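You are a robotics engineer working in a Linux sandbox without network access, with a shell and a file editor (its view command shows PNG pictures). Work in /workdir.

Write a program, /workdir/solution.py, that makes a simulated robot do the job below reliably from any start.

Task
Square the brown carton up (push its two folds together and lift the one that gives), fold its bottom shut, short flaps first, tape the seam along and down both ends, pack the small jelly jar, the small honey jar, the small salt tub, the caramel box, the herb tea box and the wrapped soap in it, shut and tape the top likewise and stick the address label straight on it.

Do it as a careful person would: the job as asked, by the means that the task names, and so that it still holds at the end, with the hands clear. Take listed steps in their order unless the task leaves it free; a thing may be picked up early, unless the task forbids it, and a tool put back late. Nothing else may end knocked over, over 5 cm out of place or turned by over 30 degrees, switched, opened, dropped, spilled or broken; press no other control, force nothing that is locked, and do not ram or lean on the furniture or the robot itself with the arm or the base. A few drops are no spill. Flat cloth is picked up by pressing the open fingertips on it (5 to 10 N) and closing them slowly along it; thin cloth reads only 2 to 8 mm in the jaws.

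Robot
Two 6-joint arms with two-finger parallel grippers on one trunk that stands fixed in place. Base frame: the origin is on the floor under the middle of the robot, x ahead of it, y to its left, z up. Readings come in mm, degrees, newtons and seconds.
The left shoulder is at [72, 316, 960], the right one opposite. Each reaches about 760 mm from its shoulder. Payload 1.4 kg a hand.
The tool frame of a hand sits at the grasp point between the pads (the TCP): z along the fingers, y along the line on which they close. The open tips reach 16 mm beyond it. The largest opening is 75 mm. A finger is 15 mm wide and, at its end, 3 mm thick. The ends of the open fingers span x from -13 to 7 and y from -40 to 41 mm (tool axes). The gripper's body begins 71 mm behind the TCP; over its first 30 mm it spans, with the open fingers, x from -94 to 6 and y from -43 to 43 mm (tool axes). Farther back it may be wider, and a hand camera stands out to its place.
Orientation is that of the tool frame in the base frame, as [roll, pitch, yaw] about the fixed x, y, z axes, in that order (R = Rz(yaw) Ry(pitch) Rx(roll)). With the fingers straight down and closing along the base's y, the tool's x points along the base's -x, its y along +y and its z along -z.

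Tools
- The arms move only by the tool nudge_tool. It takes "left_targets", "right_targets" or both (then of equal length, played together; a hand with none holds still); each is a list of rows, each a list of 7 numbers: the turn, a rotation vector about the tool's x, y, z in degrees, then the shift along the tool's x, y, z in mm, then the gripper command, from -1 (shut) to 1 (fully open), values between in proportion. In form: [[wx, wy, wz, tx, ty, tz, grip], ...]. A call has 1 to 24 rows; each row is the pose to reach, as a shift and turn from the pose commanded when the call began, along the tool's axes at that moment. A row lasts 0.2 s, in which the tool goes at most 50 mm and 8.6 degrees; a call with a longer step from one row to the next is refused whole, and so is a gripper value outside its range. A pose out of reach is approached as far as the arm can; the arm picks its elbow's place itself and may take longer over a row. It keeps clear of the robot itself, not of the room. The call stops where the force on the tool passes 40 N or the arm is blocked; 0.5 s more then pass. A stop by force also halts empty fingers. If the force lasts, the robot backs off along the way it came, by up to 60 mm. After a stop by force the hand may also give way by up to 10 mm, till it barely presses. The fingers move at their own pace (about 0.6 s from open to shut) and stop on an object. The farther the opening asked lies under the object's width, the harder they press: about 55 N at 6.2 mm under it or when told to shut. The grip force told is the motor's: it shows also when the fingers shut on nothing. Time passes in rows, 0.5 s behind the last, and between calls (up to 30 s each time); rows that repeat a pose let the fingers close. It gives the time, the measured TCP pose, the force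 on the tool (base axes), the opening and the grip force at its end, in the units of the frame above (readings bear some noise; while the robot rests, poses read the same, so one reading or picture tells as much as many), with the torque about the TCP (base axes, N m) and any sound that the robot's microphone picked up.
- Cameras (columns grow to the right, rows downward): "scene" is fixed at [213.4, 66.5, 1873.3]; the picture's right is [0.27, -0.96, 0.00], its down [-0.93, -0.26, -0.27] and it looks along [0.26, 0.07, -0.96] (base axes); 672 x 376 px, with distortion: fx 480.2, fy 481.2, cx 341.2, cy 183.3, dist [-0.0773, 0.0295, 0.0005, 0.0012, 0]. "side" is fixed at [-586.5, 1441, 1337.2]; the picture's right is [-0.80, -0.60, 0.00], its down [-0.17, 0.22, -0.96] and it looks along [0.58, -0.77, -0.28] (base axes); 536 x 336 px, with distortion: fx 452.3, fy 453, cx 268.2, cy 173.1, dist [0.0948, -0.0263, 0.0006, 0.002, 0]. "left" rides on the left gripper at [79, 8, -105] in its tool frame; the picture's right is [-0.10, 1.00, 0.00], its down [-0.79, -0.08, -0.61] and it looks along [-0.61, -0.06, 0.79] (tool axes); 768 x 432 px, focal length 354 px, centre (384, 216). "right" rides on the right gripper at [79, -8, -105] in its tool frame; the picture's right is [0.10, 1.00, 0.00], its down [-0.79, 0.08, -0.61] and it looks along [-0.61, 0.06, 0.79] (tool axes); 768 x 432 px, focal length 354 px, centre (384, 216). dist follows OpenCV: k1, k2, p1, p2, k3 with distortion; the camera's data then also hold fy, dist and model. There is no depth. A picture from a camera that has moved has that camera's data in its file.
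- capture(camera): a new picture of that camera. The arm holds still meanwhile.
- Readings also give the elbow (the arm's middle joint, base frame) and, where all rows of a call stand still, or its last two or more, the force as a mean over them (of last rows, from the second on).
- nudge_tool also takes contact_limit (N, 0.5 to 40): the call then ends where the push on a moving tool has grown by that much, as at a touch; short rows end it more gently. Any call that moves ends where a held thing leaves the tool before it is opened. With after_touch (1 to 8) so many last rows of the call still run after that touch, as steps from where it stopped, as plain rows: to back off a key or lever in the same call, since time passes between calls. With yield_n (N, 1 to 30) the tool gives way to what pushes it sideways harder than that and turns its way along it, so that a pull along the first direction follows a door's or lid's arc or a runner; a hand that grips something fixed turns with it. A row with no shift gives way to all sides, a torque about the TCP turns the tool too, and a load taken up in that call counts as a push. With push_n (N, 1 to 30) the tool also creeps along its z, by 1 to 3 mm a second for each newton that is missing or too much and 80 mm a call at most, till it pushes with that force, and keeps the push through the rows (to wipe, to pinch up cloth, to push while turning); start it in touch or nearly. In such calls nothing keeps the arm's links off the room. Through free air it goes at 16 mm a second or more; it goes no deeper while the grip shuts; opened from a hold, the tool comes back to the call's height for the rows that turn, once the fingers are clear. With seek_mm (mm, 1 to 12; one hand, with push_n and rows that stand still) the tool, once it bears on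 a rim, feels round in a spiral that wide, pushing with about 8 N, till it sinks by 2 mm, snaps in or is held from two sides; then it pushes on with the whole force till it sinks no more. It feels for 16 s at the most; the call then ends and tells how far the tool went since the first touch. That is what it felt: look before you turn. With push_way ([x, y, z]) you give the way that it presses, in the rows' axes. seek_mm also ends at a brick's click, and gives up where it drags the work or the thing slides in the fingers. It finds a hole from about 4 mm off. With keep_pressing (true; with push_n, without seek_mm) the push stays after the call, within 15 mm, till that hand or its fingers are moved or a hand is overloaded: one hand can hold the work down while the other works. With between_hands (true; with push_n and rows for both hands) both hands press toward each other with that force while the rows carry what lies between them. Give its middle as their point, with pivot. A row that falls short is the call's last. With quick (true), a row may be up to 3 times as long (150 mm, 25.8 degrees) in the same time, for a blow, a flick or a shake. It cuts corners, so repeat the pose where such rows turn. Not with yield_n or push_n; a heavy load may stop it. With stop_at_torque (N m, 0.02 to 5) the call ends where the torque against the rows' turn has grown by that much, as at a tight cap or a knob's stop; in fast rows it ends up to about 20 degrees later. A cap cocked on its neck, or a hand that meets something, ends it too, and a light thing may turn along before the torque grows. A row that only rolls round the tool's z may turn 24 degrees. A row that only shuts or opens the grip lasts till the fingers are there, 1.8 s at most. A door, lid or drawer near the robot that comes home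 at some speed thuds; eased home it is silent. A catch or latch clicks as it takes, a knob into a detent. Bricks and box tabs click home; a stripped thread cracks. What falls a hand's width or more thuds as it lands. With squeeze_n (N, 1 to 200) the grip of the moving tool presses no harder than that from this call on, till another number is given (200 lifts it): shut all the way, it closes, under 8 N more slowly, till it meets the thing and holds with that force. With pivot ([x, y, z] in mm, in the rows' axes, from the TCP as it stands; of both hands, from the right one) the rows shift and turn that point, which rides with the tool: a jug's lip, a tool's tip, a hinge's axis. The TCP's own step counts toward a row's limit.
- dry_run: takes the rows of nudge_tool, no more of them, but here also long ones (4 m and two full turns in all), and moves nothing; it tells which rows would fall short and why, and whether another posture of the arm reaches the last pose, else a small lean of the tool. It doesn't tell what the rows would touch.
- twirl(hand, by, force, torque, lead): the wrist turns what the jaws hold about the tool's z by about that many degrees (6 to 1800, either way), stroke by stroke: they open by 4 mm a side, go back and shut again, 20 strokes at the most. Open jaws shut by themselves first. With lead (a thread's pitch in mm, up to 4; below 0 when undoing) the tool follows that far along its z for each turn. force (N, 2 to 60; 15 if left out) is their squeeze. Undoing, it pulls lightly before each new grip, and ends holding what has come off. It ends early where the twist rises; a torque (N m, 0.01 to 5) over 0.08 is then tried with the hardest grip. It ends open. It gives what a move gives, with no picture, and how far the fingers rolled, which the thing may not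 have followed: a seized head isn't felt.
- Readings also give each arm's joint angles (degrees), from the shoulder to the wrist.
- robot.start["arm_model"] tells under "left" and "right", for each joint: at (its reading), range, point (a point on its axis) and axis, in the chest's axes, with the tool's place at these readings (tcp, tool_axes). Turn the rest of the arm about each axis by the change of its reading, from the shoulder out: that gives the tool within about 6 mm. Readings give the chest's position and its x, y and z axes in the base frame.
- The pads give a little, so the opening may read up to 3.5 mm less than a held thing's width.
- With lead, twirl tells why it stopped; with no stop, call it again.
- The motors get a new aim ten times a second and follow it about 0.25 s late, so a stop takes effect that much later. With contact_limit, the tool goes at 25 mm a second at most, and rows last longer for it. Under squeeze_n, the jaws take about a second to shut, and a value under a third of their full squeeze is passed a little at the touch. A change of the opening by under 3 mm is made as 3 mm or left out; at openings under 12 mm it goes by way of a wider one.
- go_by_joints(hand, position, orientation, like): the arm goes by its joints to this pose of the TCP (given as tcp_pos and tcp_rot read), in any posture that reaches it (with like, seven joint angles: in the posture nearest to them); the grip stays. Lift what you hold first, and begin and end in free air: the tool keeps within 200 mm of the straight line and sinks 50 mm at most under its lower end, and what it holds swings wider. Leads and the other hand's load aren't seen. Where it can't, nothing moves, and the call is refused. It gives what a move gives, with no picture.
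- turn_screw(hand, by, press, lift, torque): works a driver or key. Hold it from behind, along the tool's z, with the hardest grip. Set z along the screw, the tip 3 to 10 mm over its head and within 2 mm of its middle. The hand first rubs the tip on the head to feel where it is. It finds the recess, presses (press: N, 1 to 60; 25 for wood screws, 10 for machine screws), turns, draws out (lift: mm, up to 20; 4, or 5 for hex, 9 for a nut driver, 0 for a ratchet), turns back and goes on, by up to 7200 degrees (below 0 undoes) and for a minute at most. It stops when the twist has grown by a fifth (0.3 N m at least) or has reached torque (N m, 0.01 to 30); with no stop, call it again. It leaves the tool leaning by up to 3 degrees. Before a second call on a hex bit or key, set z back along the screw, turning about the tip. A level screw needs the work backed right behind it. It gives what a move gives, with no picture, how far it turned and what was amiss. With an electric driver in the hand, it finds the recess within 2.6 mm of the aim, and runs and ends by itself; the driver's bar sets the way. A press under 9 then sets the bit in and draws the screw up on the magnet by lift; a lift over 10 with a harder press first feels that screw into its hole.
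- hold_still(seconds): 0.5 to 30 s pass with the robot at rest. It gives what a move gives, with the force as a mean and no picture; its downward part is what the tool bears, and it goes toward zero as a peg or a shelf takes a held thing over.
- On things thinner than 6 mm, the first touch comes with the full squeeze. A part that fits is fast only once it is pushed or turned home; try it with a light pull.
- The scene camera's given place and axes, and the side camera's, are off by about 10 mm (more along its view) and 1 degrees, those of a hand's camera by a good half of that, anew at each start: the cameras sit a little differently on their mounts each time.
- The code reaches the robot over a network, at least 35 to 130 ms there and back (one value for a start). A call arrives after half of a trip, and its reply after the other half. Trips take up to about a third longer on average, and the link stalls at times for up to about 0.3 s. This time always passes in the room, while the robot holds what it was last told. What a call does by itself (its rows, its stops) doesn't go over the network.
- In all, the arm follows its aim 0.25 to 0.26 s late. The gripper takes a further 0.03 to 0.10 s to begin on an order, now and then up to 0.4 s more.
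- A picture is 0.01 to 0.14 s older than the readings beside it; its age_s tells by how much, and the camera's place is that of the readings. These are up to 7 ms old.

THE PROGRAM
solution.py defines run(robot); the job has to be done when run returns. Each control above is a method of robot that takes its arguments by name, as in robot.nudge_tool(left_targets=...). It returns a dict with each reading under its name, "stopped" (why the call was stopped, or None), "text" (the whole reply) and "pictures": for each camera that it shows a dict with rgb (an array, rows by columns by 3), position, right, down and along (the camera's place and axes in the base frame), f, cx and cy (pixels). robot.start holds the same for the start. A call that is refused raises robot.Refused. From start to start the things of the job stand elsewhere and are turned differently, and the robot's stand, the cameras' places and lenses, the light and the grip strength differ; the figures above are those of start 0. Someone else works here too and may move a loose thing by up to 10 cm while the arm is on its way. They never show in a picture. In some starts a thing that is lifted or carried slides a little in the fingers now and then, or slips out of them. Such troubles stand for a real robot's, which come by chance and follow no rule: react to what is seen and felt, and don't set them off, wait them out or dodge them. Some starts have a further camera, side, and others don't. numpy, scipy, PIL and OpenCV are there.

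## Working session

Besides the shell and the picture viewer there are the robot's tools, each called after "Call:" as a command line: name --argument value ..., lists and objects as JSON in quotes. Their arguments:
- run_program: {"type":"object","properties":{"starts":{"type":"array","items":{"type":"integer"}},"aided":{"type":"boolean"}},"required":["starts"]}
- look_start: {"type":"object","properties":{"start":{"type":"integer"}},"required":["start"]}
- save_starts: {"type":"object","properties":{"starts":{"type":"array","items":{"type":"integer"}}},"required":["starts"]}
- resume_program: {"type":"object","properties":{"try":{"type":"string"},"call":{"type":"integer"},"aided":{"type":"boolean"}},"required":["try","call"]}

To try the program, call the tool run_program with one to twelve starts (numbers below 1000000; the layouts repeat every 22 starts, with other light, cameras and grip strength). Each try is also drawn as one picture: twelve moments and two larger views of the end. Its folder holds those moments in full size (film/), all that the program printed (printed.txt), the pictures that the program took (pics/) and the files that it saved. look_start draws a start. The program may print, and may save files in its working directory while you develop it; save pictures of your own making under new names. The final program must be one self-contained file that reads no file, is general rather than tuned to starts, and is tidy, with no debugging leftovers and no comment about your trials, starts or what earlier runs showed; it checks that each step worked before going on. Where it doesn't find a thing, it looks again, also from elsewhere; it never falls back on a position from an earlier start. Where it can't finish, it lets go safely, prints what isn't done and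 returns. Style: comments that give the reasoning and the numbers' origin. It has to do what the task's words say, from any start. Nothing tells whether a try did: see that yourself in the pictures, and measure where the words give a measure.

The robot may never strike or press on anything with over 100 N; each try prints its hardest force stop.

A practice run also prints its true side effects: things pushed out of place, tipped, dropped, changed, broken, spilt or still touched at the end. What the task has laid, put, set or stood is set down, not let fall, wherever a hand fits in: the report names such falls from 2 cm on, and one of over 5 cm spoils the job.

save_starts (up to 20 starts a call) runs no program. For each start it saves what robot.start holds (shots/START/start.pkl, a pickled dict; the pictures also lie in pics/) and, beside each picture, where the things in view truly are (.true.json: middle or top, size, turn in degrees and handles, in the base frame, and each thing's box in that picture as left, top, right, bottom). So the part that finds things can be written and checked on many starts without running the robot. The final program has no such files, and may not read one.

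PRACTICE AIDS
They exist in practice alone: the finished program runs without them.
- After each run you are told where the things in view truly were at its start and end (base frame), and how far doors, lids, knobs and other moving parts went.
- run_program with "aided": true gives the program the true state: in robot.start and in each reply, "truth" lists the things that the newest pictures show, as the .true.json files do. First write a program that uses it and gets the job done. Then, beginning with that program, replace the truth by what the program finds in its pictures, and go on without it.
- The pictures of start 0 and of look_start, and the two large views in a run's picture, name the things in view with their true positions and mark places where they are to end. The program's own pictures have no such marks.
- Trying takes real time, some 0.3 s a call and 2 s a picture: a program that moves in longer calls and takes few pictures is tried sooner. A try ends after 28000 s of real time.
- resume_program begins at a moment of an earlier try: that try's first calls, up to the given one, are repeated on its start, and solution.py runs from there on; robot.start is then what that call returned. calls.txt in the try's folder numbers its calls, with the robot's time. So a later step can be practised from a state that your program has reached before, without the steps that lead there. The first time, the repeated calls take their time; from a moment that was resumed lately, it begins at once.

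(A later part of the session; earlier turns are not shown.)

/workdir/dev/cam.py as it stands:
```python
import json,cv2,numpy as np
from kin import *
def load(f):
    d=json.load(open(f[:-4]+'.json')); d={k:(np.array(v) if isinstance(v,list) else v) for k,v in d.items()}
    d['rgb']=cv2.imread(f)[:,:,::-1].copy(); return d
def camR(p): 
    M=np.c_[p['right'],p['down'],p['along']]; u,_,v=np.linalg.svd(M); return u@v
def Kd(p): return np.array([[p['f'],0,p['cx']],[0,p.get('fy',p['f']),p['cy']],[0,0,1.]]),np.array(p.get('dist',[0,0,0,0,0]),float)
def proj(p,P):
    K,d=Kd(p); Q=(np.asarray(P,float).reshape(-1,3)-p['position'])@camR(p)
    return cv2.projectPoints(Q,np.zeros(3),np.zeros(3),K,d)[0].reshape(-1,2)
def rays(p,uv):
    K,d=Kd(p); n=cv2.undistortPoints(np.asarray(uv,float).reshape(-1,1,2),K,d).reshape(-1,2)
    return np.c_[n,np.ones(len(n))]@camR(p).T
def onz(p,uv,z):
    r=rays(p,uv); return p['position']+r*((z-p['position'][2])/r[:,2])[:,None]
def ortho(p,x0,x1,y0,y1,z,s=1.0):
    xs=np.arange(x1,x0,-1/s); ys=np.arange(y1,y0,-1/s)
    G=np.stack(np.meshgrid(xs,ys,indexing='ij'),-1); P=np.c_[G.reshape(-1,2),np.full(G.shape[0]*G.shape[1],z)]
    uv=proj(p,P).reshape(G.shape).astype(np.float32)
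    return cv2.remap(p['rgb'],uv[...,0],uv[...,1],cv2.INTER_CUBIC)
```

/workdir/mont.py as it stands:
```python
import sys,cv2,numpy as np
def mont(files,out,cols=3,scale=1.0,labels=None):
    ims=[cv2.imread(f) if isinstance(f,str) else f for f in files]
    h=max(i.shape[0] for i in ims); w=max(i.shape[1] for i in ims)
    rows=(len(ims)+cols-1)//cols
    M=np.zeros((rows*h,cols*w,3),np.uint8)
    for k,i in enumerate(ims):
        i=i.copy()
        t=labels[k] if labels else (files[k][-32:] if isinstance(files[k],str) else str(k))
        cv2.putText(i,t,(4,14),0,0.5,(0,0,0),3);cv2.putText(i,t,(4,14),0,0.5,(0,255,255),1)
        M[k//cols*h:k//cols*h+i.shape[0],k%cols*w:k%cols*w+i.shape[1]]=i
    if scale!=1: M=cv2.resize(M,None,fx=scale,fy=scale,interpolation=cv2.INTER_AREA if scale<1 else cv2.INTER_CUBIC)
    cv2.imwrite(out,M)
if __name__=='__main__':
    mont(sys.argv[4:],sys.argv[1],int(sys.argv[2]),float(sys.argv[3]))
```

```bash
cd /workdir/dev; cat ex.py opt.py job.py fold.py lib.py
```

```text
from core import *
def start(robot,run=None,ck=None,cal='start0'):
    b=Bot(robot)
    if run: b.restore(run,ck)
    else:
        C=pickle.load(open(f'/workdir/dev/cal_{cal}.pkl','rb'))
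        for a in (b.L,b.R): x=C[a.h]; a.off=x[:6]; a.cam=x[6:12]; a.flex=x[12:]; a.sync()
    return b
def settle(b,a,n=2,tol=2.5,tag='settle'):
    for i in range(n):
        if np.linalg.norm(a.p-a.aim[0])<tol: break
        a.trim=a.trim+a.motor(*a.aim)[0]-a.q(); b.move(a,tag='')
    b.show(a,tag)
def look(b,a,eye,at,lift=20,g=-1):
    b.move(a,*look_near(a.h,eye,at,lift),g,joint=True,tag=''); b.snap(a.h)
GAM=30; GRIP=V(45,0,-12); RPT=toolR(GAM).T@(ROLLER-GRIP)
def pick_gun(b):
    a=b.R; G=rot(Z,45); R=G@toolR(GAM); p=V(545,-319,749)+G@GRIP
    b.move(a,p+Z*120,R,1,joint=True); b.move(a,p+Z*40); b.move(a,p,step=10); settle(b,a); a.trim*=0
    b.move(a,g=-1,n=5); a.load=(4.3,toolR(GAM).T@(V(105,10,0)-GRIP)); b.move(a,p+Z*180,step=20)
def lean(az,deg,y):
    """tool pointing down, leaning its tips toward azimuth az by deg; closing axis near y"""
    return frame(V(cosd(az)*sind(deg),sind(az)*sind(deg),-cosd(deg)),y=y)
RD=frame(-Z,x=-X)
def tool(fwd=0,side=0,spin=0,yaw=0):
    """down; spin about own axis (ccw from above), tips toward +y by side, tips forward by fwd, all in a frame yawed by yaw"""
    return rot(Z,yaw)@rot(Y,-fwd)@rot(X,side)@rot(Z,spin)@RD
def truth(b,name):
    for t in b.r.get('truth',[]):
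        if t['name']==name: b.mem[name]=t
    return b.mem.get(name)
def st(b,cam='scene'):
    b.snap(cam); T={t['name']:t for t in b.r['truth']}; o=''
    for k in ('brown carton','brown carton inside'):
        if k in T: t=T[k]; o+=f" {k[6:7]}{k[13:15]} {[int(v) for v in t.get('centre',t.get('top'))]} yaw {t.get('yaw')} tilt {t.get('tilt')};"
    for k,t in sorted(T.items(),key=lambda kt:kt[0].split()[::-1]):
        if 'now' in t: o+=' '+''.join(w[0] for w in k.split()[2:4])+f"={t['now']:.0f}"
    print('    ',o)
TIP=V(-3,0,16); PAD=V(-3,-37.5,13)
def pickplace(b,a,p,q,R=None):
    R=tool(0,0,0,0) if R is None else R
    b.move(a,p+Z*90,R,1,joint=True,tag=''); b.move(a,p,step=20,tag=''); b.move(a,g=-1,n=4,tag=''); b.move(a,p+Z*110,tag='')
    b.move(a,q+Z*110,joint=True,tag=''); b.move(a,q,step=20,tag=''); b.move(a,g=1,n=4,tag=''); b.move(a,q+Z*110,tag='')
def both(b,pl,pr,fl,fr,n=3,tag=None,Rl=None,Rr=None,ptl=TIP,ptr=TIP):
    b.play({b.L:b.L.plan([(pl,Rl,None,fl)],pt=ptl,n=n),b.R:b.R.plan([(pr,Rr,None,fr)],pt=ptr,n=n)},tag=tag)
from core import *
def vik(h,p,R):
    s=SIDE[h]; W=p-R@TOOL; w=W-BASE[h]; A=np.arctan2(w[...,1],w[...,0]); O=0*A
    u=np.stack([np.cos(A),np.sin(A),O],-1); n=np.stack([-np.sin(A),np.cos(A),O],-1); z=R[...,2]
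    e=np.arctan2(z[...,2],(z*u).sum(-1)); e=np.where(e>np.pi/2,e-2*np.pi,e)
    dd=np.cos(e)[...,None]*u+np.sin(e)[...,None]*Z; x5=np.cross(n,dd)
    a5=np.arctan2(-(n*z).sum(-1),(dd*z).sum(-1)); a6=np.arctan2(-(x5*R[...,1]).sum(-1),(x5*R[...,0]).sum(-1))
    r=(w*u).sum(-1)-L0-L3*np.cos(e); hh=w[...,2]-L3*np.sin(e); D=np.hypot(r,hh)
    b=np.arccos(np.clip((D*D-L1*L1-L2*L2)/(2*L1*L2),-1,1)); e1=np.arctan2(hh,r)+np.arctan2(L2*np.sin(b),L1+L2*np.cos(b))
    q=np.degrees(np.stack([s*A,np.pi/2-e1,b,e1-b-e,s*a5,s*a6],-1))+V(0,0,BEND,-BEND,90,0); q[...,3]=wrap(q[...,3])
    m=np.minimum(np.minimum(q-QLO,QHI-q).min(-1),np.degrees(b)-20-np.maximum(0,D-L1-L2))
    S=BASE[h]+L0*u; E=S+L1*(np.cos(e1)[...,None]*u+np.sin(e1)[...,None]*Z); P=W-L3*dd
    return q,m,(S,E,P,W,x5)
def hand_spheres(h,gap):
    g=gap/2; o=[]
    for k in (1,-1):
        o+=[(-3,k*(g+2),10,5),(-5,k*(g+4),-3,8),(-8,k*(g+7),-20,12),(-25,k*(g+8),-35,13),(-8,k*(g+12),-47,15),(-42,k*(g+12),-54,15),(-76,k*(g+12),-56,15),(-14,k*25,-72,20),(-74,k*25,-72,20)]
    o+=[(-44,0,-100,32),(-44,0,-135,32),(-44,0,-166,34),(82,-8*SIDE[h],-108,20),(10,0,-135,8),(45,0,-128,8)]
    return np.array(o,float)
def body(h,p,R,gap):
    q,m,(S,E,P,W,x5)=vik(h,p,R); o=hand_spheres(h,gap)
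    c=[W-70*x5,(W+P)/2-30*x5]+[P+(E-P)*t for t in (0,.2,.4,.6,.8,1)]+[E+(S-E)*t for t in (.2,.4,.6)]
    return np.concatenate([p[...,None,:]+np.einsum('...ij,kj->...ki',R,o[:,:3]),np.stack(c,-2)],-2),np.r_[o[:,3],40,38,38,36,36,36,42,52,42,36,36],q,m
SOFT=np.isin(NAMES,('tip','f1','f2'))
def cands(tilts=(0,10,20,30,40,50,60),daz=22.5,dspin=15):
    o=[]
    for t in tilts:
        for A in (np.arange(0,360,daz) if t else [0]):
            T=rot(V(sind(A),-cosd(A),0),t)
            o+=[T@rot(Z,s)@frame(-Z,x=-X) for s in np.arange(0,360,dspin)]
    return np.array(o)
ALL=cands()
def best(b,a,pts,boxes=None,pt=V(-3,0,16),gap=0,C=None,prefer=None,cap=20,wp=.15,other=True,show=True):
    """one orientation for all pts; boxes: list per point of boxes that only the finger ends may touch"""
    C=ALL if C is None else C; keep=np.arange(len(C)); clear=np.full(len(C),float(cap)); marg=np.full(len(C),99.); who=np.full(len(C),'',object)
    o=b.R if a is b.L else b.L
    oc=body(o.h,*o.aim,(o.grip+1)*37.5)[:2] if other is True else other
    for i,p in enumerate(pts):
        R=C[keep]; P=p-R@pt; q,m,_=vik(a.h,P,R); q=q-a.off
        m=np.minimum(m,np.minimum(q-QLO,QHI-q).min(-1)); marg[keep]=np.minimum(marg[keep],m)
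        ok=m>min(3,m.max()-1); keep=keep[ok]; c,r,_,_=body(a.h,P[ok],R[ok],gap)
        D={k:boxdist(c,v)-r for k,v in b.obst.items()}; D['table']=np.where(SOFT,99,c[...,2]-r-720)
        for j,v in enumerate(boxes[i] if boxes else []): D[j]=np.where(SOFT,99,boxdist(c,v)-r)
        if oc: D['arm']=(np.linalg.norm(c[:,:,None]-oc[0],axis=-1)-oc[1]).min(-1)-r
        for k,d in D.items():
            w=d.min(-1)<clear[keep]; clear[keep[w]]=d.min(-1)[w]; who[keep[w]]=[f'{i}/{k}/{NAMES[j]}' for j in d.argmin(-1)[w]]
    sc=clear[keep]+np.minimum(marg[keep],15)
    if prefer is not None:
        dev=np.degrees(np.arccos(np.clip(C[keep][...,2]@prefer if prefer.ndim==1 else (np.einsum('nij,ij->n',C[keep],prefer)-1)/2,-1,1))); sc=sc-wp*dev
    k=keep[sc.argmax()]; R=C[k]
    if show: print(f'  best {a.h[0]} tilt {np.degrees(np.arccos(-R[2,2])):.0f} az {np.degrees(np.arctan2(R[1,2],R[0,2])):.0f} cam {np.degrees(np.arctan2(R[1,0],R[0,0])):.0f} clear {clear[k]:.0f} {who[k]} marg {marg[k]:.0f}')
    return R
class Box:
    """standing carton: C = middle of the walls, a = long axis; flaps up"""
    def __init__(s,C,az): s.C=np.asarray(C,float); s.az=az; s.a=V(cosd(az),sind(az),0); s.n=np.cross(Z,s.a)
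    def side(s,k):  # 'a+','a-','n+','n-' -> outward, hinge middle, half length
        e=(s.a if k[0]=='a' else s.n)*(1 if k[1]=='+' else -1)
        return (e,s.C+110*e+47*Z,71) if k[0]=='a' else (e,s.C+75*e+50.5*Z,106)
    def on(s,k,t,r=60,o=3,along=0):
        e,H,_=s.side(k); return H+r*(Z*cosd(t)-e*sind(t))+o*(e*cosd(t)+Z*sind(t))+along*(s.n if k[0]=='a' else s.a)
    def flap(s,k,t):
        e,H,w=s.side(k); u=Z*cosd(t)-e*sind(t); return (H+38*u,V(38,w,2),np.c_[u,np.cross(Z,e),np.cross(u,np.cross(Z,e))])
    def wall(s,k):
        e,H,w=s.side(k); return (V(H[0],H[1],(H[2]+720)/2),V((H[2]-720)/2,w+4,2),np.c_[Z,np.cross(Z,e),-e])
    def boxes(s,ang):
        return [s.flap(k,t) for k,t in zip(('a+','a-','n+','n-'),ang) if t is not None]+[s.wall(k) for k in ('a+','a-','n+','n-')]
if __name__=='__main__':
    import time
    R=ALL[::37]; p=V(400,-100,850)+0*R[:,0]
    q,m,_=vik('right',p,R); print(max(abs(ik('right',p[i],R[i])[0]-q[i]).max() for i in range(len(R))))
    i=20; print(abs(spheres('right',q[i],0)[0]-body('right',p,R,0)[0][i]).max())
def score(b,a,P,R,gaps,boxes,other=None,cap=20):
    """P[N,K,3] TCP, R[N,K,3,3] -> clear, margin, who, spheres"""
    N,K=P.shape[:2]; clear=np.full(N,float(cap)); marg=np.full(N,99.); who=np.full(N,'',object); S=[]
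    for i in range(K):
        c,r,q,m=body(a.h,P[:,i],R[:,i],gaps[i]); q=q-a.off; S.append(c)
        marg=np.minimum(marg,np.minimum(m,np.minimum(q-QLO,QHI-q).min(-1)))
        D={k:boxdist(c,v)-r for k,v in b.obst.items()}; D['table']=np.where(SOFT,99,c[...,2]-r-720)
        for j,v in enumerate(boxes[i]): D[j]=np.where(SOFT,99,boxdist(c,v)-r)
        if other: D['arm']=(np.linalg.norm(c[:,:,None]-other[0],axis=-1)-other[1]).min(-1)-r
        for k,d in D.items():
            w=d.min(-1)<clear; clear[w]=d.min(-1)[w]; who[w]=[f'{i}/{k}/{NAMES[j]}' for j in d.argmin(-1)[w]]
    return clear,marg,who,(np.stack(S,1),r)
def pair(sl,sr,bl=0,br=0,top=25):
    """best pair of candidates for both arms"""
    v=[s[0]+np.minimum(s[1],12)-100*(s[1]<3)+x for s,x in((sl,bl),(sr,br))]; I,J=[np.argsort(-x)[:top] for x in v]; o=[]
    for i in I:
        d=(np.linalg.norm(sl[3][0][i][None,:,:,None]-sr[3][0][J][:,:,None],axis=-1)-sl[3][1][:,None]-sr[3][1]).min((1,2,3))
        o+=[(v[0][i]+v[1][j]+2*min(x,25),i,j,x) for j,x in zip(J,d)]
    _,i,j,d=max(o); print(f'  pair arms {d:.0f}',[(round(s[0][k]),round(s[1][k]),s[2][k]) for s,k in((sl,i),(sr,j))]); return i,j
from ex import *
from opt import *
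CAP=V(-3,-10,2)
def prep17(b):
    L,R=b.L,b.R
    b.obst['feeder']=(V(570,335,757),V(75,55,39),np.eye(3)); b.obst['gun']=(V(590,-310,749),V(154,63,29),rot(Z,45))
    b.move(L,V(433,266,900),tool(),1,joint=True,tag=''); b.snap('left'); b.move(L,V(433,266,850),tag=''); b.snap('left')
    pickplace(b,L,V(*truth(b,'small jelly jar')['centre'])+Z*10,V(330,560,762))
    b.move(R,V(485,-30,800),tool(15),1,joint=True,pt=TIP,tag=''); b.move(R,V(485,-30,732),pt=TIP,step=20,tag='')
    b.move(R,f=V(0,0,-4),pt=TIP,n=2,tag=''); b.move(R,V(455,-130,732),f=V(0,-2,-4),pt=TIP,step=15,tag=''); b.move(R,V(455,-130,800),f=0*X,pt=TIP,step=20,tag=''); st(b)
def square(b):
    L,R=b.L,b.R
    c=V(*truth(b,'brown carton inside')['top']); yl=c[1]+110; x=c[0]+45
    def fold(th): return V(x,yl-220-150*cosd(th),724+150*sind(th))
    def diag(th): return unit(V(0,220+150*cosd(th),-150*sind(th)))
    b.move(L,V(x,yl+20,780),tool(5,-35),-1,joint=True,pt=TIP,tag=''); b.move(R,V(x,yl-390,780),tool(5,0),-1,joint=True,pt=TIP,tag='')
    both(b,V(x,yl+15,725),V(x,yl-385,722),None,None,tag='')
    both(b,V(x,yl+3,725),V(x,yl-373,722),V(0,-3,-2),V(0,3,-1),tag='')
    both(b,None,None,V(0,-12,-3),V(0,12,-1),tag=''); both(b,None,V(x,yl-373,745),None,V(0,12,0),tag='')
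    for f in (16,20,24,28):
        both(b,None,None,V(0,-f,-3),V(0,f,0),tag=''); st(b)
        if truth(b,'brown carton left wall')['now']>4: print('opened at',f); break
    for th,f in ((13,16),(22,14),(32,12),(45,9),(60,7),(75,5),(90,4),(100,3)):
        d=diag(th)
        both(b,None,fold(th)+V(0,-4,-10),V(0,-f*d[1],-1),d*f,n=4,tag='',Rl=tool(5,-max(35,th-62)),Rr=tool(5+th/5,-th/10))
    st(b)
    b.play({R:R.plan([(fold(th)+V(0,-4,-10),None,None,0*X) for th in (85,70,55,40)]+[(fold(40)+V(0,-30,40),)],pt=TIP,step=15)},tag=''); st(b)
    th=truth(b,'brown carton left wall')['now']
    b.move(R,fold(th)+V(0,-30,40),tool(15,35),1,pt=CAP,tag=''); b.move(R,fold(th)+V(0,-4,4),pt=CAP,step=15,tag='')
    for th,f in ((60,5),(75,4),(90,3)):
        d=diag(th); both(b,None,fold(th)+V(0,-4,4),V(0,-f*d[1],-1),d*f,n=4,tag='',ptr=CAP)
    both(b,None,fold(105)+V(0,-4,4),V(0,-1,-1),V(0,1,-7),n=4,ptr=CAP,tag=''); st(b)
    b.move(L,V(x,yl+90,850),tool(5,-30),f=0*X,pt=TIP,tag='')
    b.play({R:R.plan([(fold(th)+V(0,-4,4),tool(22,35),None,V(0,0,-8)) for th in (120,135)],pt=CAP,step=10)}); st(b)
    b.call('hold_still',seconds=25)
    b.play({R:R.plan([(fold(th)+V(0,-4,4),None,None,V(0,0,0)) for th in (120,105,90)]+[(fold(85)+V(0,-50,60),)],pt=CAP,step=10)},tag=''); st(b)
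def tip_up(b,c,r,zc,h,dx=0):
    """c: middle of the walls; pinch r in front of it, end with the middle at height zc"""
    L,R=b.L,b.R; p=c-X*r
    for a,k in ((L,1),(R,-1)):
        b.move(a,p+V(0,k*150,100),tool(20,-48*k),-1,joint=True,pt=TIP,tag='')
    both(b,p+Y*135,p-Y*135,None,None,n=6,tag='')
    both(b,p+Y*117,p-Y*117,None,None,tag=''); both(b,None,None,V(0,-5.5,0),V(0,5.5,0)); st(b)
    for t,z in ((.33,.6),(.66,.85),(1,1)):
        q=p+(V(c[0]+dx,c[1],h)-p)*V(t,t,z)
        both(b,q+Y*117,q-Y*117,None,None,n=7,tag=''); st(b)
    q=V(c[0]+dx,c[1],zc+r)
    both(b,q+Y*117,q-Y*117,None,None,n=5); st(b)
    both(b,None,None,0*X,0*X,tag=''); both(b,q+Y*150,q-Y*150,None,None,tag=''); st(b)
def carton(b):
    for c in ('scene','left','right'):
        if c!='scene': b.snap(c)
        for k in ('brown carton left wall','brown carton right wall','brown carton'):
            if any(t['name']==k for t in b.r['truth']): truth(b,k); b.mem['t'+k]=b.n
        if all(b.mem.get('t'+k,-9)>b.n-3 for k in ('brown carton left wall','brown carton right wall','brown carton')): break
    cl,cr,cf=[V(*b.mem[k]['centre']) for k in ('brown carton left wall','brown carton right wall','brown carton')]
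    C=(cl+cr)/2; a=unit((cl-cr)*V(1,1,0)); d=unit((cf-C)*V(1,1,0))
    if a[1]<0: a=-a
    if d[0]<0: d=-d
    return C,a,d
def az(v): return np.degrees(np.arctan2(v[1],v[0]))

def short_flaps(b,tops=(0,30,60,90,110,130),g=.3):
    L,R=b.L,b.R
    C,a,d=carton(b); yaw=az(a)-90; print(C,a,d)
    def P(k,t,r=60,o=5): return C+k*110*a+Z*47+r*(Z*cosd(t)-k*a*sind(t))+o*(k*a*cosd(t)+Z*sind(t))
    def T(k): return tool(0,-30*k,-90*k,yaw)
    for h,k in((L,1),(R,-1)): b.move(h,P(k,0,60,40),T(k),g,joint=True,pt=TIP,tag='')
    for t in tops:
        both(b,P(1,t),P(-1,t),None,None,n=4,tag=None if t>80 else ''); st(b)
    b.snap('left'); b.save('short')
    both(b,P(1,90,60,20),P(-1,90,60,20),None,None,n=4,tag='');  both(b,P(1,30,80,30),P(-1,30,80,30),None,None,n=4,tag=''); st(b)
def pp(b):
    b.snap('scene'); print('    ',[(t['name'][13:14],[int(v) for v in t['centre']],t.get('now',(t.get('tilt'),t.get('yaw')))) for t in b.r['truth'] if t['name'] in('brown carton','brown carton left wall','brown carton right wall')])
def park(b,a):
    k=-SIDE[a.h]; b.move(a,V(250,k*420,1000),tool(0,0,0,0),joint=True,tag='')
def stand(b,c,a,C,az1=35,tau=30):
    """tube lying with wall middle c, long axis a (pointing left); right hand takes the right flap"""
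    R=b.R; m=np.cross(Z,a); F0=np.c_[a,m,Z]
    T=F0.T@tool(90-tau,0,0,az(a)-90); g=V(-110,113,15)
    a1=V(cosd(az1),sind(az1),0); F1=np.c_[a1,Z,np.cross(a1,Z)]
    b.move(R,c+F0@(g+V(0,30,90)),tool(45,0,0,az(a)-90),0.2,joint=True,tag='')
    b.move(R,c+F0@(g+V(0,30,12)),F0@T,joint=True,tag=''); b.move(R,c+F0@g,step=10,tag='in')
    b.play({R:R.plan([(None,None,-1)],n=5)},squeeze_n=200); R.load=(1.2,T.T@(-g))
    v=rotvec(F1@F0.T); way=[]
    for t in (0,.2,.4,.6,.8,1):
        F=rv(v*t)@F0; low=127*abs(F[2,1])+77*abs(F[2,2])+112*abs(F[2,0])
        p=c+(C-c)*t; p[2]=720+low+25; way.append((p+F@g,F@T))
    b.play({R:R.plan(way,step=25,turn=5)},tag='flip'); pp(b)
    p=V(C[0],C[1],720+127)+F1@g
    R.load=None; b.move(R,p,step=8,tag='down'); pp(b)

def let_go(b,a,back=40):
    b.play({a:a.plan([(None,None,0)],n=4)},tag=''); b.move(a,a.aim[0]+Z*back,tag='')
def box(b,cams=('scene','left','right')):
    """standing carton from the truth"""
    for c in cams:
        b.snap(c); T={t['name'][13:]:t for t in b.r['truth'] if t['name'].startswith('brown carton')}
        if '' in T or 'inside' in T: break
    t=T.get('',T.get('inside')); yaw=t['yaw']; a=V(cosd(yaw),sind(yaw),0)
    th=[T[k]['now'] if k!='back wall' else 180-T[k]['now'] for k in('left wall','right wall','back wall') if k in T]; th=th[0] if th else 90
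    if '' in T:
        F=V(*T['']['centre']); up=-1 if F[2]<800 else 1; C=F+75*(rot(Z,up*th)@a)
    else: C=V(*t['top'][:2],847 if t['top'][2]>880 else 777)
    B=Box(C,(yaw+45)%180-45); B.th=th; print('     box',C.round(),B.az,th); return B
def normal(B,k,t): e=B.side(k)[0]; return -(e*cosd(t)+Z*sind(t))
def angs(keys,t,rest):
    return [t if k in keys else r for k,r in zip(('a+','a-','n+','n-'),rest)]
def fold2(b,B,keys,top,f,rest,r=55,along=(0,0),g=-1):
    L,R=b.L,b.R; ts=(0,45,90,top); T={}
    for a,k,al in zip((L,R),keys,along):
        e=B.side(k)[0]; b.obst['half']=(B.C-e*(200-3)+Z*150,V(200,300,300),np.c_[e,np.cross(Z,e),Z])
        T[a]=best(b,a,[B.on(k,0,100,30,al)]+[B.on(k,t,r,3,al) for t in ts],[B.boxes(angs(keys,t,rest)) for t in (0,)+ts],prefer=-Z,other=None,gap=(g+1)*37.5); del b.obst['half']
    A=list(zip((L,R),keys,along))
    b.play({a:a.plan([(B.on(k,0,100,30,al),T[a],g)],pt=TIP,joint=True) for a,k,al in A},tag='')
    b.play({a:a.plan([(B.on(k,0,r,20,al),)],pt=TIP,n=2) for a,k,al in A},tag='')
    def go(t0,t1,f,tag='',o=3):
        b.play({a:sum([[a.plan([(B.on(k,t,r,o,al),None,None,normal(B,k,t)*f*min(1,(t+10)/40))],pt=TIP,n=1)[0]] for t in np.linspace(t0,t1,int(abs(t1-t0)/10)+1)],[]) for a,k,al in A},tag=tag)
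    return go
def tip_angle(a,B,k):
    e,H,_=B.side(k); v=a.p+a.R@TIP-H; return np.degrees(np.arctan2(-v@e,v[2])),np.hypot(v@e,v[2])
def fold(b,a,B,k,top,f,rest,r=60,al=0,fmax=12,T=None,log=False):
    ts=(0,45,90,top); t=rest[('a+','a-','n+','n-').index(k)]
    if T is None: T=best(b,a,[B.on(k,0,100,30,al)]+[B.on(k,t,r,3,al) for t in ts],[B.boxes(angs((k,),t,rest)) for t in (0,)+ts],prefer=-Z)
    b.play({a:a.plan([(B.on(k,t,105,30,al),T,-1)],pt=TIP,joint=True)+a.plan([(B.on(k,t,r,20,al),T,-1)],pt=TIP,n=1)*2},tag='')
    for i in range(9):
        t1=min(top,t+40)
        b.play({a:[a.plan([(B.on(k,u,r,3,al),None,None,normal(B,k,u)*f*min(1,(u+10)/40))],pt=TIP,n=1)[0] for u in np.linspace(t,t1,5)[1:]]},tag='')
        m,rr=tip_angle(a,B,k); print(f'   fold {k} aim {t1:.0f} at {m:.0f} r {rr:.0f} f {f} felt',a.felt(TIP))
        if log: st(b)
        if m>top-8: return True
        if m<t1-10: f=min(fmax,f+1.5)
        t=max(0,m)
def unfold(b,a,B,k,t0,r=60,al=0):
    b.play({a:[a.plan([(B.on(k,u,rr,o,al),None,None,0*X)],pt=TIP,n=1)[0] for u,rr,o in((t0-15,r,3),(90,r,3),(70,r,8),(60,r,35),(60,r+10,75))]},tag='')
def hold_flap(b,a,B,k,rest,al=0):
    e,H,_=B.side(k); p=B.on(k,0,62,0,al); w=np.cross(Z,e)
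    C=np.array([frame(-Z*cosd(t)+w*sind(t),y=s*e) for t in range(-50,51,10) for s in (1,-1)])
    T=best(b,a,[p+Z*45,p],[B.boxes(angs((k,),None,rest))]*2,pt=0*X,gap=40,C=C,prefer=-Z)
    b.move(a,p+Z*55,T,0.1,joint=True,tag=''); b.move(a,p,step=20,tag=''); b.play({a:a.plan([(None,None,-1)],n=3)})
from job import *
def astride(B,kl,end,th,be,sg):
    e=B.side(kl)[0]; i=-B.side(end)[0]
    return frame((e*sind(th)-Z*cosd(th))*cosd(be)+i*sind(be),y=sg*(e*cosd(th)+Z*sind(th)))
SWEEP=((-25,95,0),(-22,52,0),(35,48,36),(55,25,65),(58,-2,92))
def sweep_pt(B,kl,end,d,h,s=28):
    e=B.side(kl)[0]; o,H,_=B.side(end); return H-o*d+Z*h+e*(75-s)
def twist_pt(B,kl,end,t,d=58):
    return B.on(kl,t,8,0)+B.side(end)[0]*(110-d)
def plan_sweep(b,B,kl='n-',T1=52):
    C=[(th,be,sg) for th in(10,20,30) for be in range(-40,50,10) for sg in(1,-1)]; S=[]
    for a,end in((b.L,'a+'),(b.R,'a-')):
        P=[];Rs=[]
        for th,be,sg in C:
            R=astride(B,kl,end,th,be,sg); R1=astride(B,kl,end,T1,be,sg)
            P.append([sweep_pt(B,kl,end,d,h)-R@V(-3,-sg*39,16) for d,h,t in SWEEP]+[twist_pt(B,kl,end,T1)-R1@TIP]); Rs.append([R]*5+[R1])
        bx=[B.boxes(angs(('a+','a-'),t,angs((kl,),None,(0,0,0,0)))) for d,h,t in SWEEP+((0,0,92),)]
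        S.append(score(b,a,np.array(P),np.array(Rs),[75]*5+[4],bx))
    bias=-.1*np.array([c[0]+abs(c[1]) for c in C]); i,j=pair(*S,bias,bias); print('  sweep',C[i],C[j]); return C[i],C[j]
def sweep(b,B,kl='n-',T1=52,tau=.27):
    cl,cr=plan_sweep(b,B,kl,T1); A=[(b.L,'a+',cl),(b.R,'a-',cr)]
    def go(steps,tag='',**k):
        pl={}
        for a,end,(th,be,sg) in A:
            way=[]
            for d,h,f in steps:
                t=np.degrees(np.arctan2(max(d,0),h)); way.append((sweep_pt(B,kl,end,d,h),astride(B,kl,end,th,be,sg),1,normal(B,end,t)*f))
            pl[a]=a.plan(way,pt=V(-3,-sg*39,16),**k)
        b.play(pl,tag=tag)
    def at():
        o=[]
        for a,end,(th,be,sg) in A:
            e,H,_=B.side(end); v=a.p+a.R@V(-3,-sg*39,16)-H; o.append(V(-v@e,v[2],75-v@B.side(kl)[0]))
        print('   at',*o); return o
    go([(-25,95,0)],joint=True); go([(-22,52,0)],n=3); at()
    go([(0,52,1),(18,50,tau/.05),(35,48,tau/.058)],n=2); at(); st(b)
    go([(55,25,tau/.058),(58,-2,tau/.058)],n=3); at(); st(b); b.snap('left'); b.snap('right'); b.save('swept')
    pl={}
    for a,end,(th,be,sg) in A:
        pl[a]=[]; p0=sweep_pt(B,kl,end,58,-2); R1=astride(B,kl,end,T1,be,sg); p1=twist_pt(B,kl,end,T1)-sg*R1[:,1]*3.5
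        for u in np.linspace(0,1,9)[1:]:
            gap=75*(1-u); pl[a]+=a.plan([(p0+(p1-p0)*min(1,1.3*u),astride(B,kl,end,th+(T1-th)*u,be,sg),gap/37.5-1,-Z*4*(1-u))],pt=V(-3,-sg*(max(gap,4)/2+1.5),16),n=1)
    b.play(pl); st(b); b.save('twisted')
    return A
def offline():
    class F: pass
    b=F(); b.obst={'mount':(V(42,0,872),V(140,430,38),np.eye(3))}
    for h in SIDE: a=F(); a.h=h; a.off=0; setattr(b,h[0].upper(),a)
    for C,A in((V(428,0,847),33),(V(500,0,847),33),(V(500,60,847),50),(V(480,0,847),90),(V(480,0,777),90),(V(500,0,777),33)):
        print(C,A); plan_sweep(b,Box(C,A))
def swing(b,B,C1,az1=90,tau=35):
    """right hand holds a-: re-tilt in the flap's plane, turn the carton to az1"""
    R=b.R; g=V(-110,0,107); T=tool(tau,0,0,-90)
    def pose(C,A,up=0): F=rot(Z,A); return C+F@g+Z*up,F@T
    b.play({R:R.plan([(None,None,-.3)],n=2)},tag=''); b.move(R,*pose(B.C,B.az),tag=''); b.play({R:R.plan([(None,None,-1)],n=3)},tag='')
    R.load=(1.2,T.T@-g)
    b.play({R:R.plan([pose(B.C+(C1-B.C)*t,B.az+(az1-B.az)*t,12) for t in (0,.33,.66,1)],turn=6)},tag=''); R.load=None
    b.move(R,*pose(C1,az1),n=2)
import numpy as np, time
from kin import *
class Bot:
    def __init__(s,robot):
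        s.robot=robot; s.r=robot.start; s.verbose=True
        s.grip={h:(1.0 if s.r[h+'_finger_gap']>70 else (-1.0 if s.r[h+'_gripper_force']>5 else s.r[h+'_finger_gap']/37.5-1)) for h in SIDE}
        s.n=0
    def pose(s,h): return np.array(s.r[h+'_tcp_pos'],float),Rot.from_euler('xyz',s.r[h+'_tcp_rot'],degrees=True).as_matrix()
    def q(s,h): return np.delete(np.array(s.r[h+'_joint angles'],float),2)
    def force(s,h): return np.array(s.r[h+'_wrist_force'])
    def gap(s,h): return s.r[h+'_finger_gap']
    def show(s,tag,hs=SIDE):
        for h in hs:
            print(f"#{s.n} {tag} t={s.r['clock']:.0f} {h[0]} p{s.pose(h)[0]} r{np.array(s.r[h+'_tcp_rot'])} F{s.force(h)} gap {s.gap(h)} gf {s.r[h+'_gripper_force']}",s.r['stopped'] or '',s.r.get('sound',''))
    def call(s,name,**kw):
        r=getattr(s.robot,name)(**kw); s.n+=1
        if 'left_tcp_pos' in r: s.r=r
        return r
    def snap(s,c):
        r=s.call('capture',camera=c); return r['pictures'][c]
    def play(s,paths,**kw):
        """paths: {hand:[(p,R,grip),...]} equal length; relative to the measured pose at the start"""
        n=len(next(iter(paths.values()))); ref={h:s.pose(h) for h in paths}
        for i in range(0,n,24):
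            a={}
            for h,P in paths.items():
                p0,R0=ref[h]
                a[h+'_targets']=[[*map(float,np.degrees(Rot.from_matrix(R0.T@R).as_rotvec())),*map(float,R0.T@(p-p0)),float(g)] for p,R,g in P[i:i+24]]
                ref[h]=P[i:i+24][-1][:2]; s.grip[h]=P[i:i+24][-1][2]
            r=s.call('nudge_tool',**a,**kw)
            if r['stopped']: break
        return r
    def line(s,h,way,step=40,turn=7.5,n=None):
        p0,R0=s.pose(h); g0=s.grip[h]; out=[]
        for w in way:
            p=p0 if w[0] is None else np.asarray(w[0],float); R=R0 if len(w)<2 or w[1] is None else w[1]; g=g0 if len(w)<3 else w[2]
            rv=Rot.from_matrix(R0.T@R).as_rotvec()
            k=n or max(1,int(np.ceil(max(np.linalg.norm(p-p0)/step,np.degrees(np.linalg.norm(rv))/turn))))
            out+=[(p0+(p-p0)*i/k,R0@Rot.from_rotvec(rv*i/k).as_matrix(),g) for i in range(1,k+1)]
            p0,R0,g0=p,R,g
        return out
    def jpath(s,h,p,R,g=None):
        q0=ik(h,*s.pose(h))[0]; q1,m=ik(h,np.asarray(p,float),R)
        if m<0: print('UNREACH',h,p,q1,m)
        g=s.grip[h] if g is None else g
        for k in range(1,80):
            P=[fk(h,q0+(q1-q0)*i/k) for i in range(k+1)]
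            if all(np.linalg.norm(a[0]-b[0])<45 and np.degrees(Rot.from_matrix(a[1].T@b[1]).magnitude())<8 for a,b in zip(P,P[1:])): break
        return [(a,b,g) for a,b in P[1:]]
    def both(s,paths,**kw):
        n=max(map(len,paths.values()))
        return s.play({h:P+[P[-1]]*(n-len(P)) for h,P in paths.items()},**kw)
    def move(s,h,p=None,R=None,g=None,step=40,turn=7.5,tag='move',**kw):
        P=s.line(h,[(p,R,s.grip[h] if g is None else g)],step,turn)
        m=min(ik(h,a,b)[1] for a,b,_ in P)
        if m<0: print('LIMIT',h,m,ik(h,*P[-1][:2])[0])
        r=s.play({h:P},**kw)
        if s.verbose: s.show(tag,[h])
        return r
    def jmove(s,h,p,R,g=None,tag='jmove'):
        r=s.play({h:s.jpath(h,p,R,g)})
        if s.verbose: s.show(tag,[h])
        return r
    def move2(s,L,Rr,step=40,turn=7.5,tag='move2',**kw):
        n=max(len(s.line('left',[L],step,turn)),len(s.line('right',[Rr],step,turn)))
        r=s.play({'left':s.line('left',[L],n=n),'right':s.line('right',[Rr],n=n)},**kw)
        if s.verbose: s.show(tag)
        return r
CAM={'left':(V(79,8,-105),unit([-0.61,-0.06,0.79])),'right':(V(79,-8,-105),unit([-0.61,0.06,0.79]))}
def look_pose(h,eye,at,lift=10):
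    """camera at eye sees `at` (lift deg above picture centre, away from fingers)"""
    eye=np.asarray(eye,float); d=unit(np.asarray(at,float)-eye)
    hor=d*V(1,1,0)
    if np.linalg.norm(hor)<0.2: hor=(eye-BASE[h])*V(1,1,0)
    y=unit(np.cross(Z,hor))
    z=rot(y,37.6-lift)@d
    R=frame(z,y=y)
    return eye-R@CAM[h][0],R
def look_near(h,eye,at,lift=15):
    eye=np.asarray(eye,float)
    for k in range(60):
        p,R=look_pose(h,eye,at,lift)
        if ik(h,p,R)[1]>6: return p,R
        eye=eye+unit((BASE[h]-eye)*V(1,1,0))*8
    raise Exception('no look')
def toolR(gam): return np.c_[V(-cosd(gam),0,-sind(gam)),Y,V(sind(gam),0,-cosd(gam))]
def gunR(D,al):
    u=-D*cosd(al)-Z*sind(al); v=-D*sind(al)+Z*cosd(al); return np.c_[u,v,np.cross(u,v)]
ROLLER=V(235,-33,0)
def hold(b,h,g,n=4,**kw):
    p,R=b.pose(h); r=b.play({h:[(p,R,g)]*n},**kw)
    if b.verbose: b.show('grip',[h])
    return r
def tr(b,*keys):
    for t in b.r.get('truth',[]):
        if any(k in t['name'] for k in keys):
            n=t['name'].replace('brown carton','c').replace(' flap','').replace('bottom','B').replace('top','T')
            print('  ',n,t['now'] if 'now' in t else (t.get('centre',t.get('top')),t.get('yaw'),t.get('tilt')),end=';')
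    print()
def settle(b,h,p,R,n=2,tol=3):
    v=b.verbose; b.verbose=False
    for i in range(n):
        if np.linalg.norm(b.pose(h)[0]-p)<tol: break
        b.move(h,p,R)
    b.verbose=v
    if v: b.show('settled',[h])
```

View /workdir/start0/pics/000_scene.png

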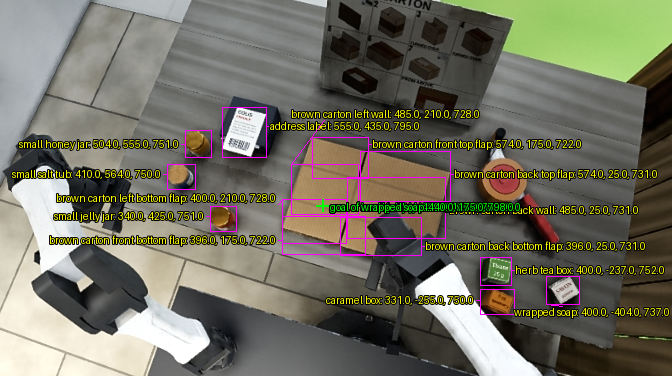

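```bash
cd /workdir; ls runs/038_start17 runs/038_start17/film runs/038_start17/pics | head -60; cat dev/vw.py; cat dev/lay.py
```

```text
runs/038_start17:
calls.txt
film
film.png
pics
printed.txt
solution.py
swept.ck
twisted.ck

runs/038_start17/film:
00_120s.png
01_127s.png
02_127s.png
03_134s.png
04_135s.png
05_142s.png
06_142s.png
07_142s.png
08_144s.png
09_148s.png
10_148s.png
11_148s.png

runs/038_start17/pics:
106_scene.json
106_scene.png
111_scene.json
111_scene.png
113_scene.json
113_scene.png
114_left.json
114_left.png
115_right.json
115_right.png
117_scene.json
117_scene.png
import sys,glob,os,cv2
sys.path.insert(0,'/workdir')
from mont import mont
# usage: vw.py cols scale [run|-] patterns...   hand pictures are turned upright
cols=int(sys.argv[1]); sc=float(sys.argv[2]); run=sys.argv[3]
run=sorted(glob.glob('/workdir/runs/*'),key=lambda f:int(os.path.basename(f).split('_')[0]))[-1] if run=='-' else glob.glob('/workdir/runs/%03d_*'%int(run))[0]
fs=[]
for p in sys.argv[4:] or ['pics/*']:
    fs+=[f for f in sorted(glob.glob(run+'/'+p)) if f.endswith(('png','jpg'))]
if not sys.argv[4:]: fs=[f for f in fs if '/000_' not in f]
ims=[]
for f in fs:
    i=cv2.imread(f)
    if f.endswith(('left.png','right.png')): i=i[::-1,::-1].copy()
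    ims.append(i)
mont(ims,'/workdir/v/a.png',cols,sc,[os.path.basename(f)[:-4] for f in fs]); print(run,len(fs))
import json,glob,cv2,numpy as np,sys,pickle
sys.path.insert(0,'/workdir/dev'); sys.path.insert(0,'/workdir')
from cam import *
from mont import mont
def things(n):
    o={}
    for f in glob.glob(f'/workdir/shots/{n}/pics/*.true.json'):
        d=json.load(open(f))
        for t in (d if isinstance(d,list) else d['things']): o[t['name']]=t
    return o
if __name__=='__main__':
    ims=[]
    for n in range(22):
        p=load(f'/workdir/shots/{n}/pics/000_scene.png'); s=0.3
        im=ortho(p,0,950,-700,800,720,s)[:,:,::-1].copy()
        px=lambda x,y:(int((800-y)*s),int((950-x)*s))
        T=things(n)
        for k,t in T.items():
            if 'size' in t and 'centre' in t and k!='brown carton':
                c=np.array(t['centre']); R=rot(Z,t['yaw']); w,l=t['size'][:2]
                cv2.polylines(im,[np.array([px(*(c+R@V(a*w/2,b*l/2,0))[:2]) for a,b in((1,1),(1,-1),(-1,-1),(-1,1))])],True,(0,255,255),1)
        t=T.get('brown carton inside')
        if t:
            R=rot(Z,t['yaw']+90); c=np.array(t['top'])+R@V(45,-75,0)
            cv2.polylines(im,[np.array([px(*(c+R@V(a*127,b*185,0))[:2]) for a,b in((1,1),(1,-1),(-1,-1),(-1,1))])],True,(0,0,255),1)
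        for y in(300,-300): cv2.circle(im,px(60,y),int(520*s),(255,0,0),1); cv2.circle(im,px(60,y),3,(255,0,0),-1)
        ims.append(im)
    mont(ims[:12],'/workdir/v/a.png',4,1,[str(i) for i in range(12)]); mont(ims[12:],'/workdir/v/b.png',4,1,[str(i) for i in range(12,22)])
```

View /workdir/runs/038_start17/film.png

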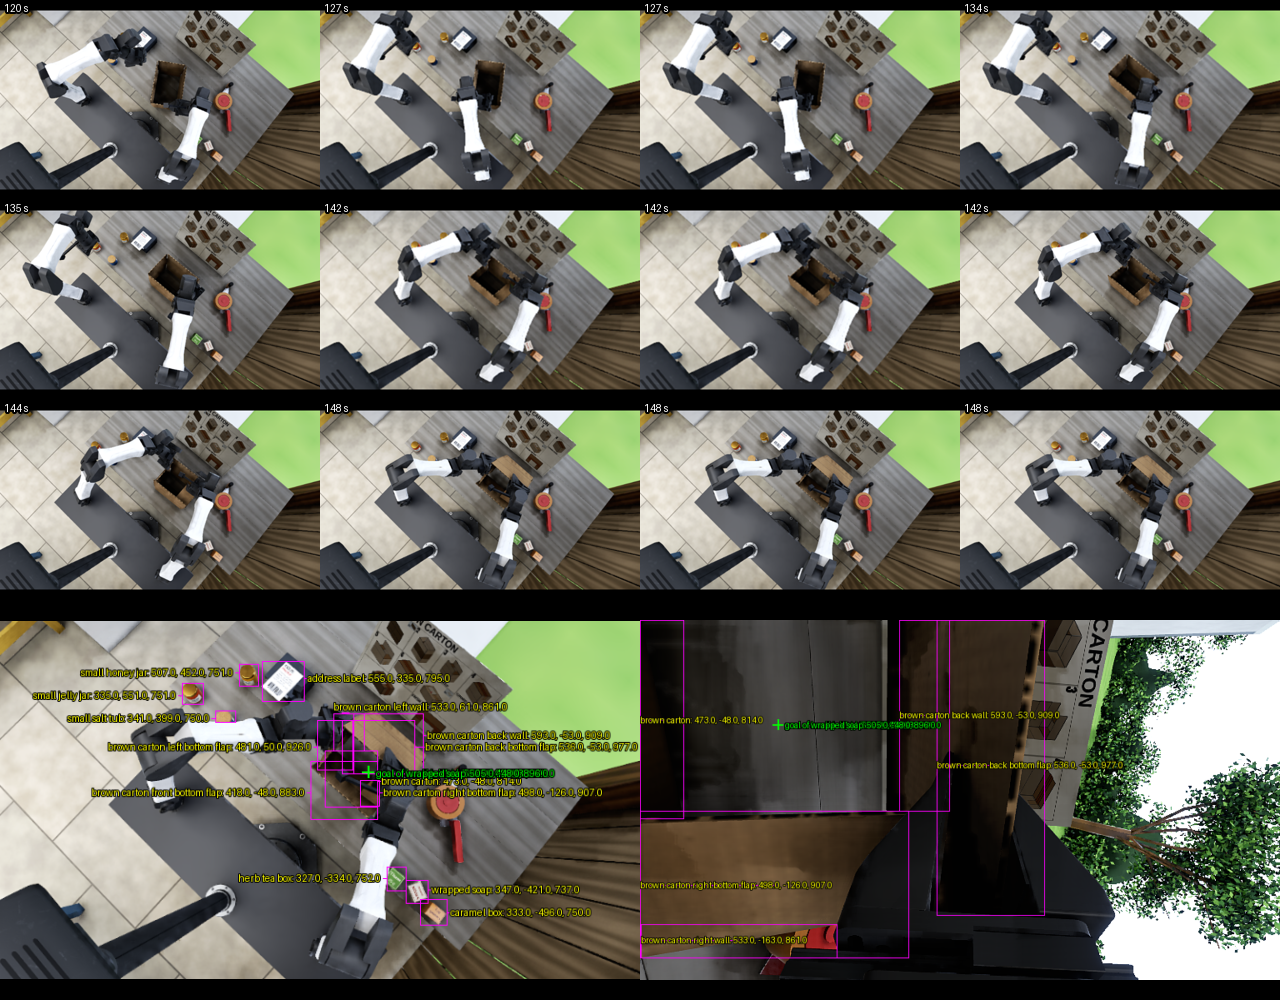

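```bash
cd /workdir; cat runs/038_start17/printed.txt; python3 dev/vw.py 2 1 38 'pics/11[3-7]*'
```

```text
  pair arms 37 [(4, 32, '5/2/m6'), (5, 12, '5/2/cam')]
  sweep (20, 40, 1) (20, 20, 1)
   at [-21.4  49.5  27.7] [-23.   53.7  27.2]
   at [18.8 40.1 21.5] [27.5 43.9 29.4]
      c [395, 0, 846] yaw -88.0 tilt 90; cin [472, 3, 891] yaw -88.0 tilt None; bb=-4 fb=0 lb=14 rb=41 bw=98 lw=82 rw=82
   at [31.3  2.2 17. ] [41.1 -8.3 25.2]
      c [400, -38, 846] yaw -87.0 tilt 90; cin [476, -34, 891] yaw -87.0 tilt None; bb=-2 fb=0 lb=14 rb=95 bw=92 lw=88 rw=88
CKPT swept call 90
  TEXT ['stopped in row 8 (right hand): the arm was blocked; the commanded pose is now the measured one']
#91 l p[551 75 954] err[0 0 0] 0deg felt[0 0 0] gap 0.0
#91 r p[543 -67 974] err[0 0 0] 0deg felt[0 0 0] gap 22.4
      c [457, -49, 820] yaw -90.0 tilt 57; cin [497, -49, 900] yaw -90.0 tilt None; bb=3 fb=0 lb=17 rb=74 bw=92 lw=88 rw=88
CKPT twisted call 92
/workdir/runs/038_start17 4
```

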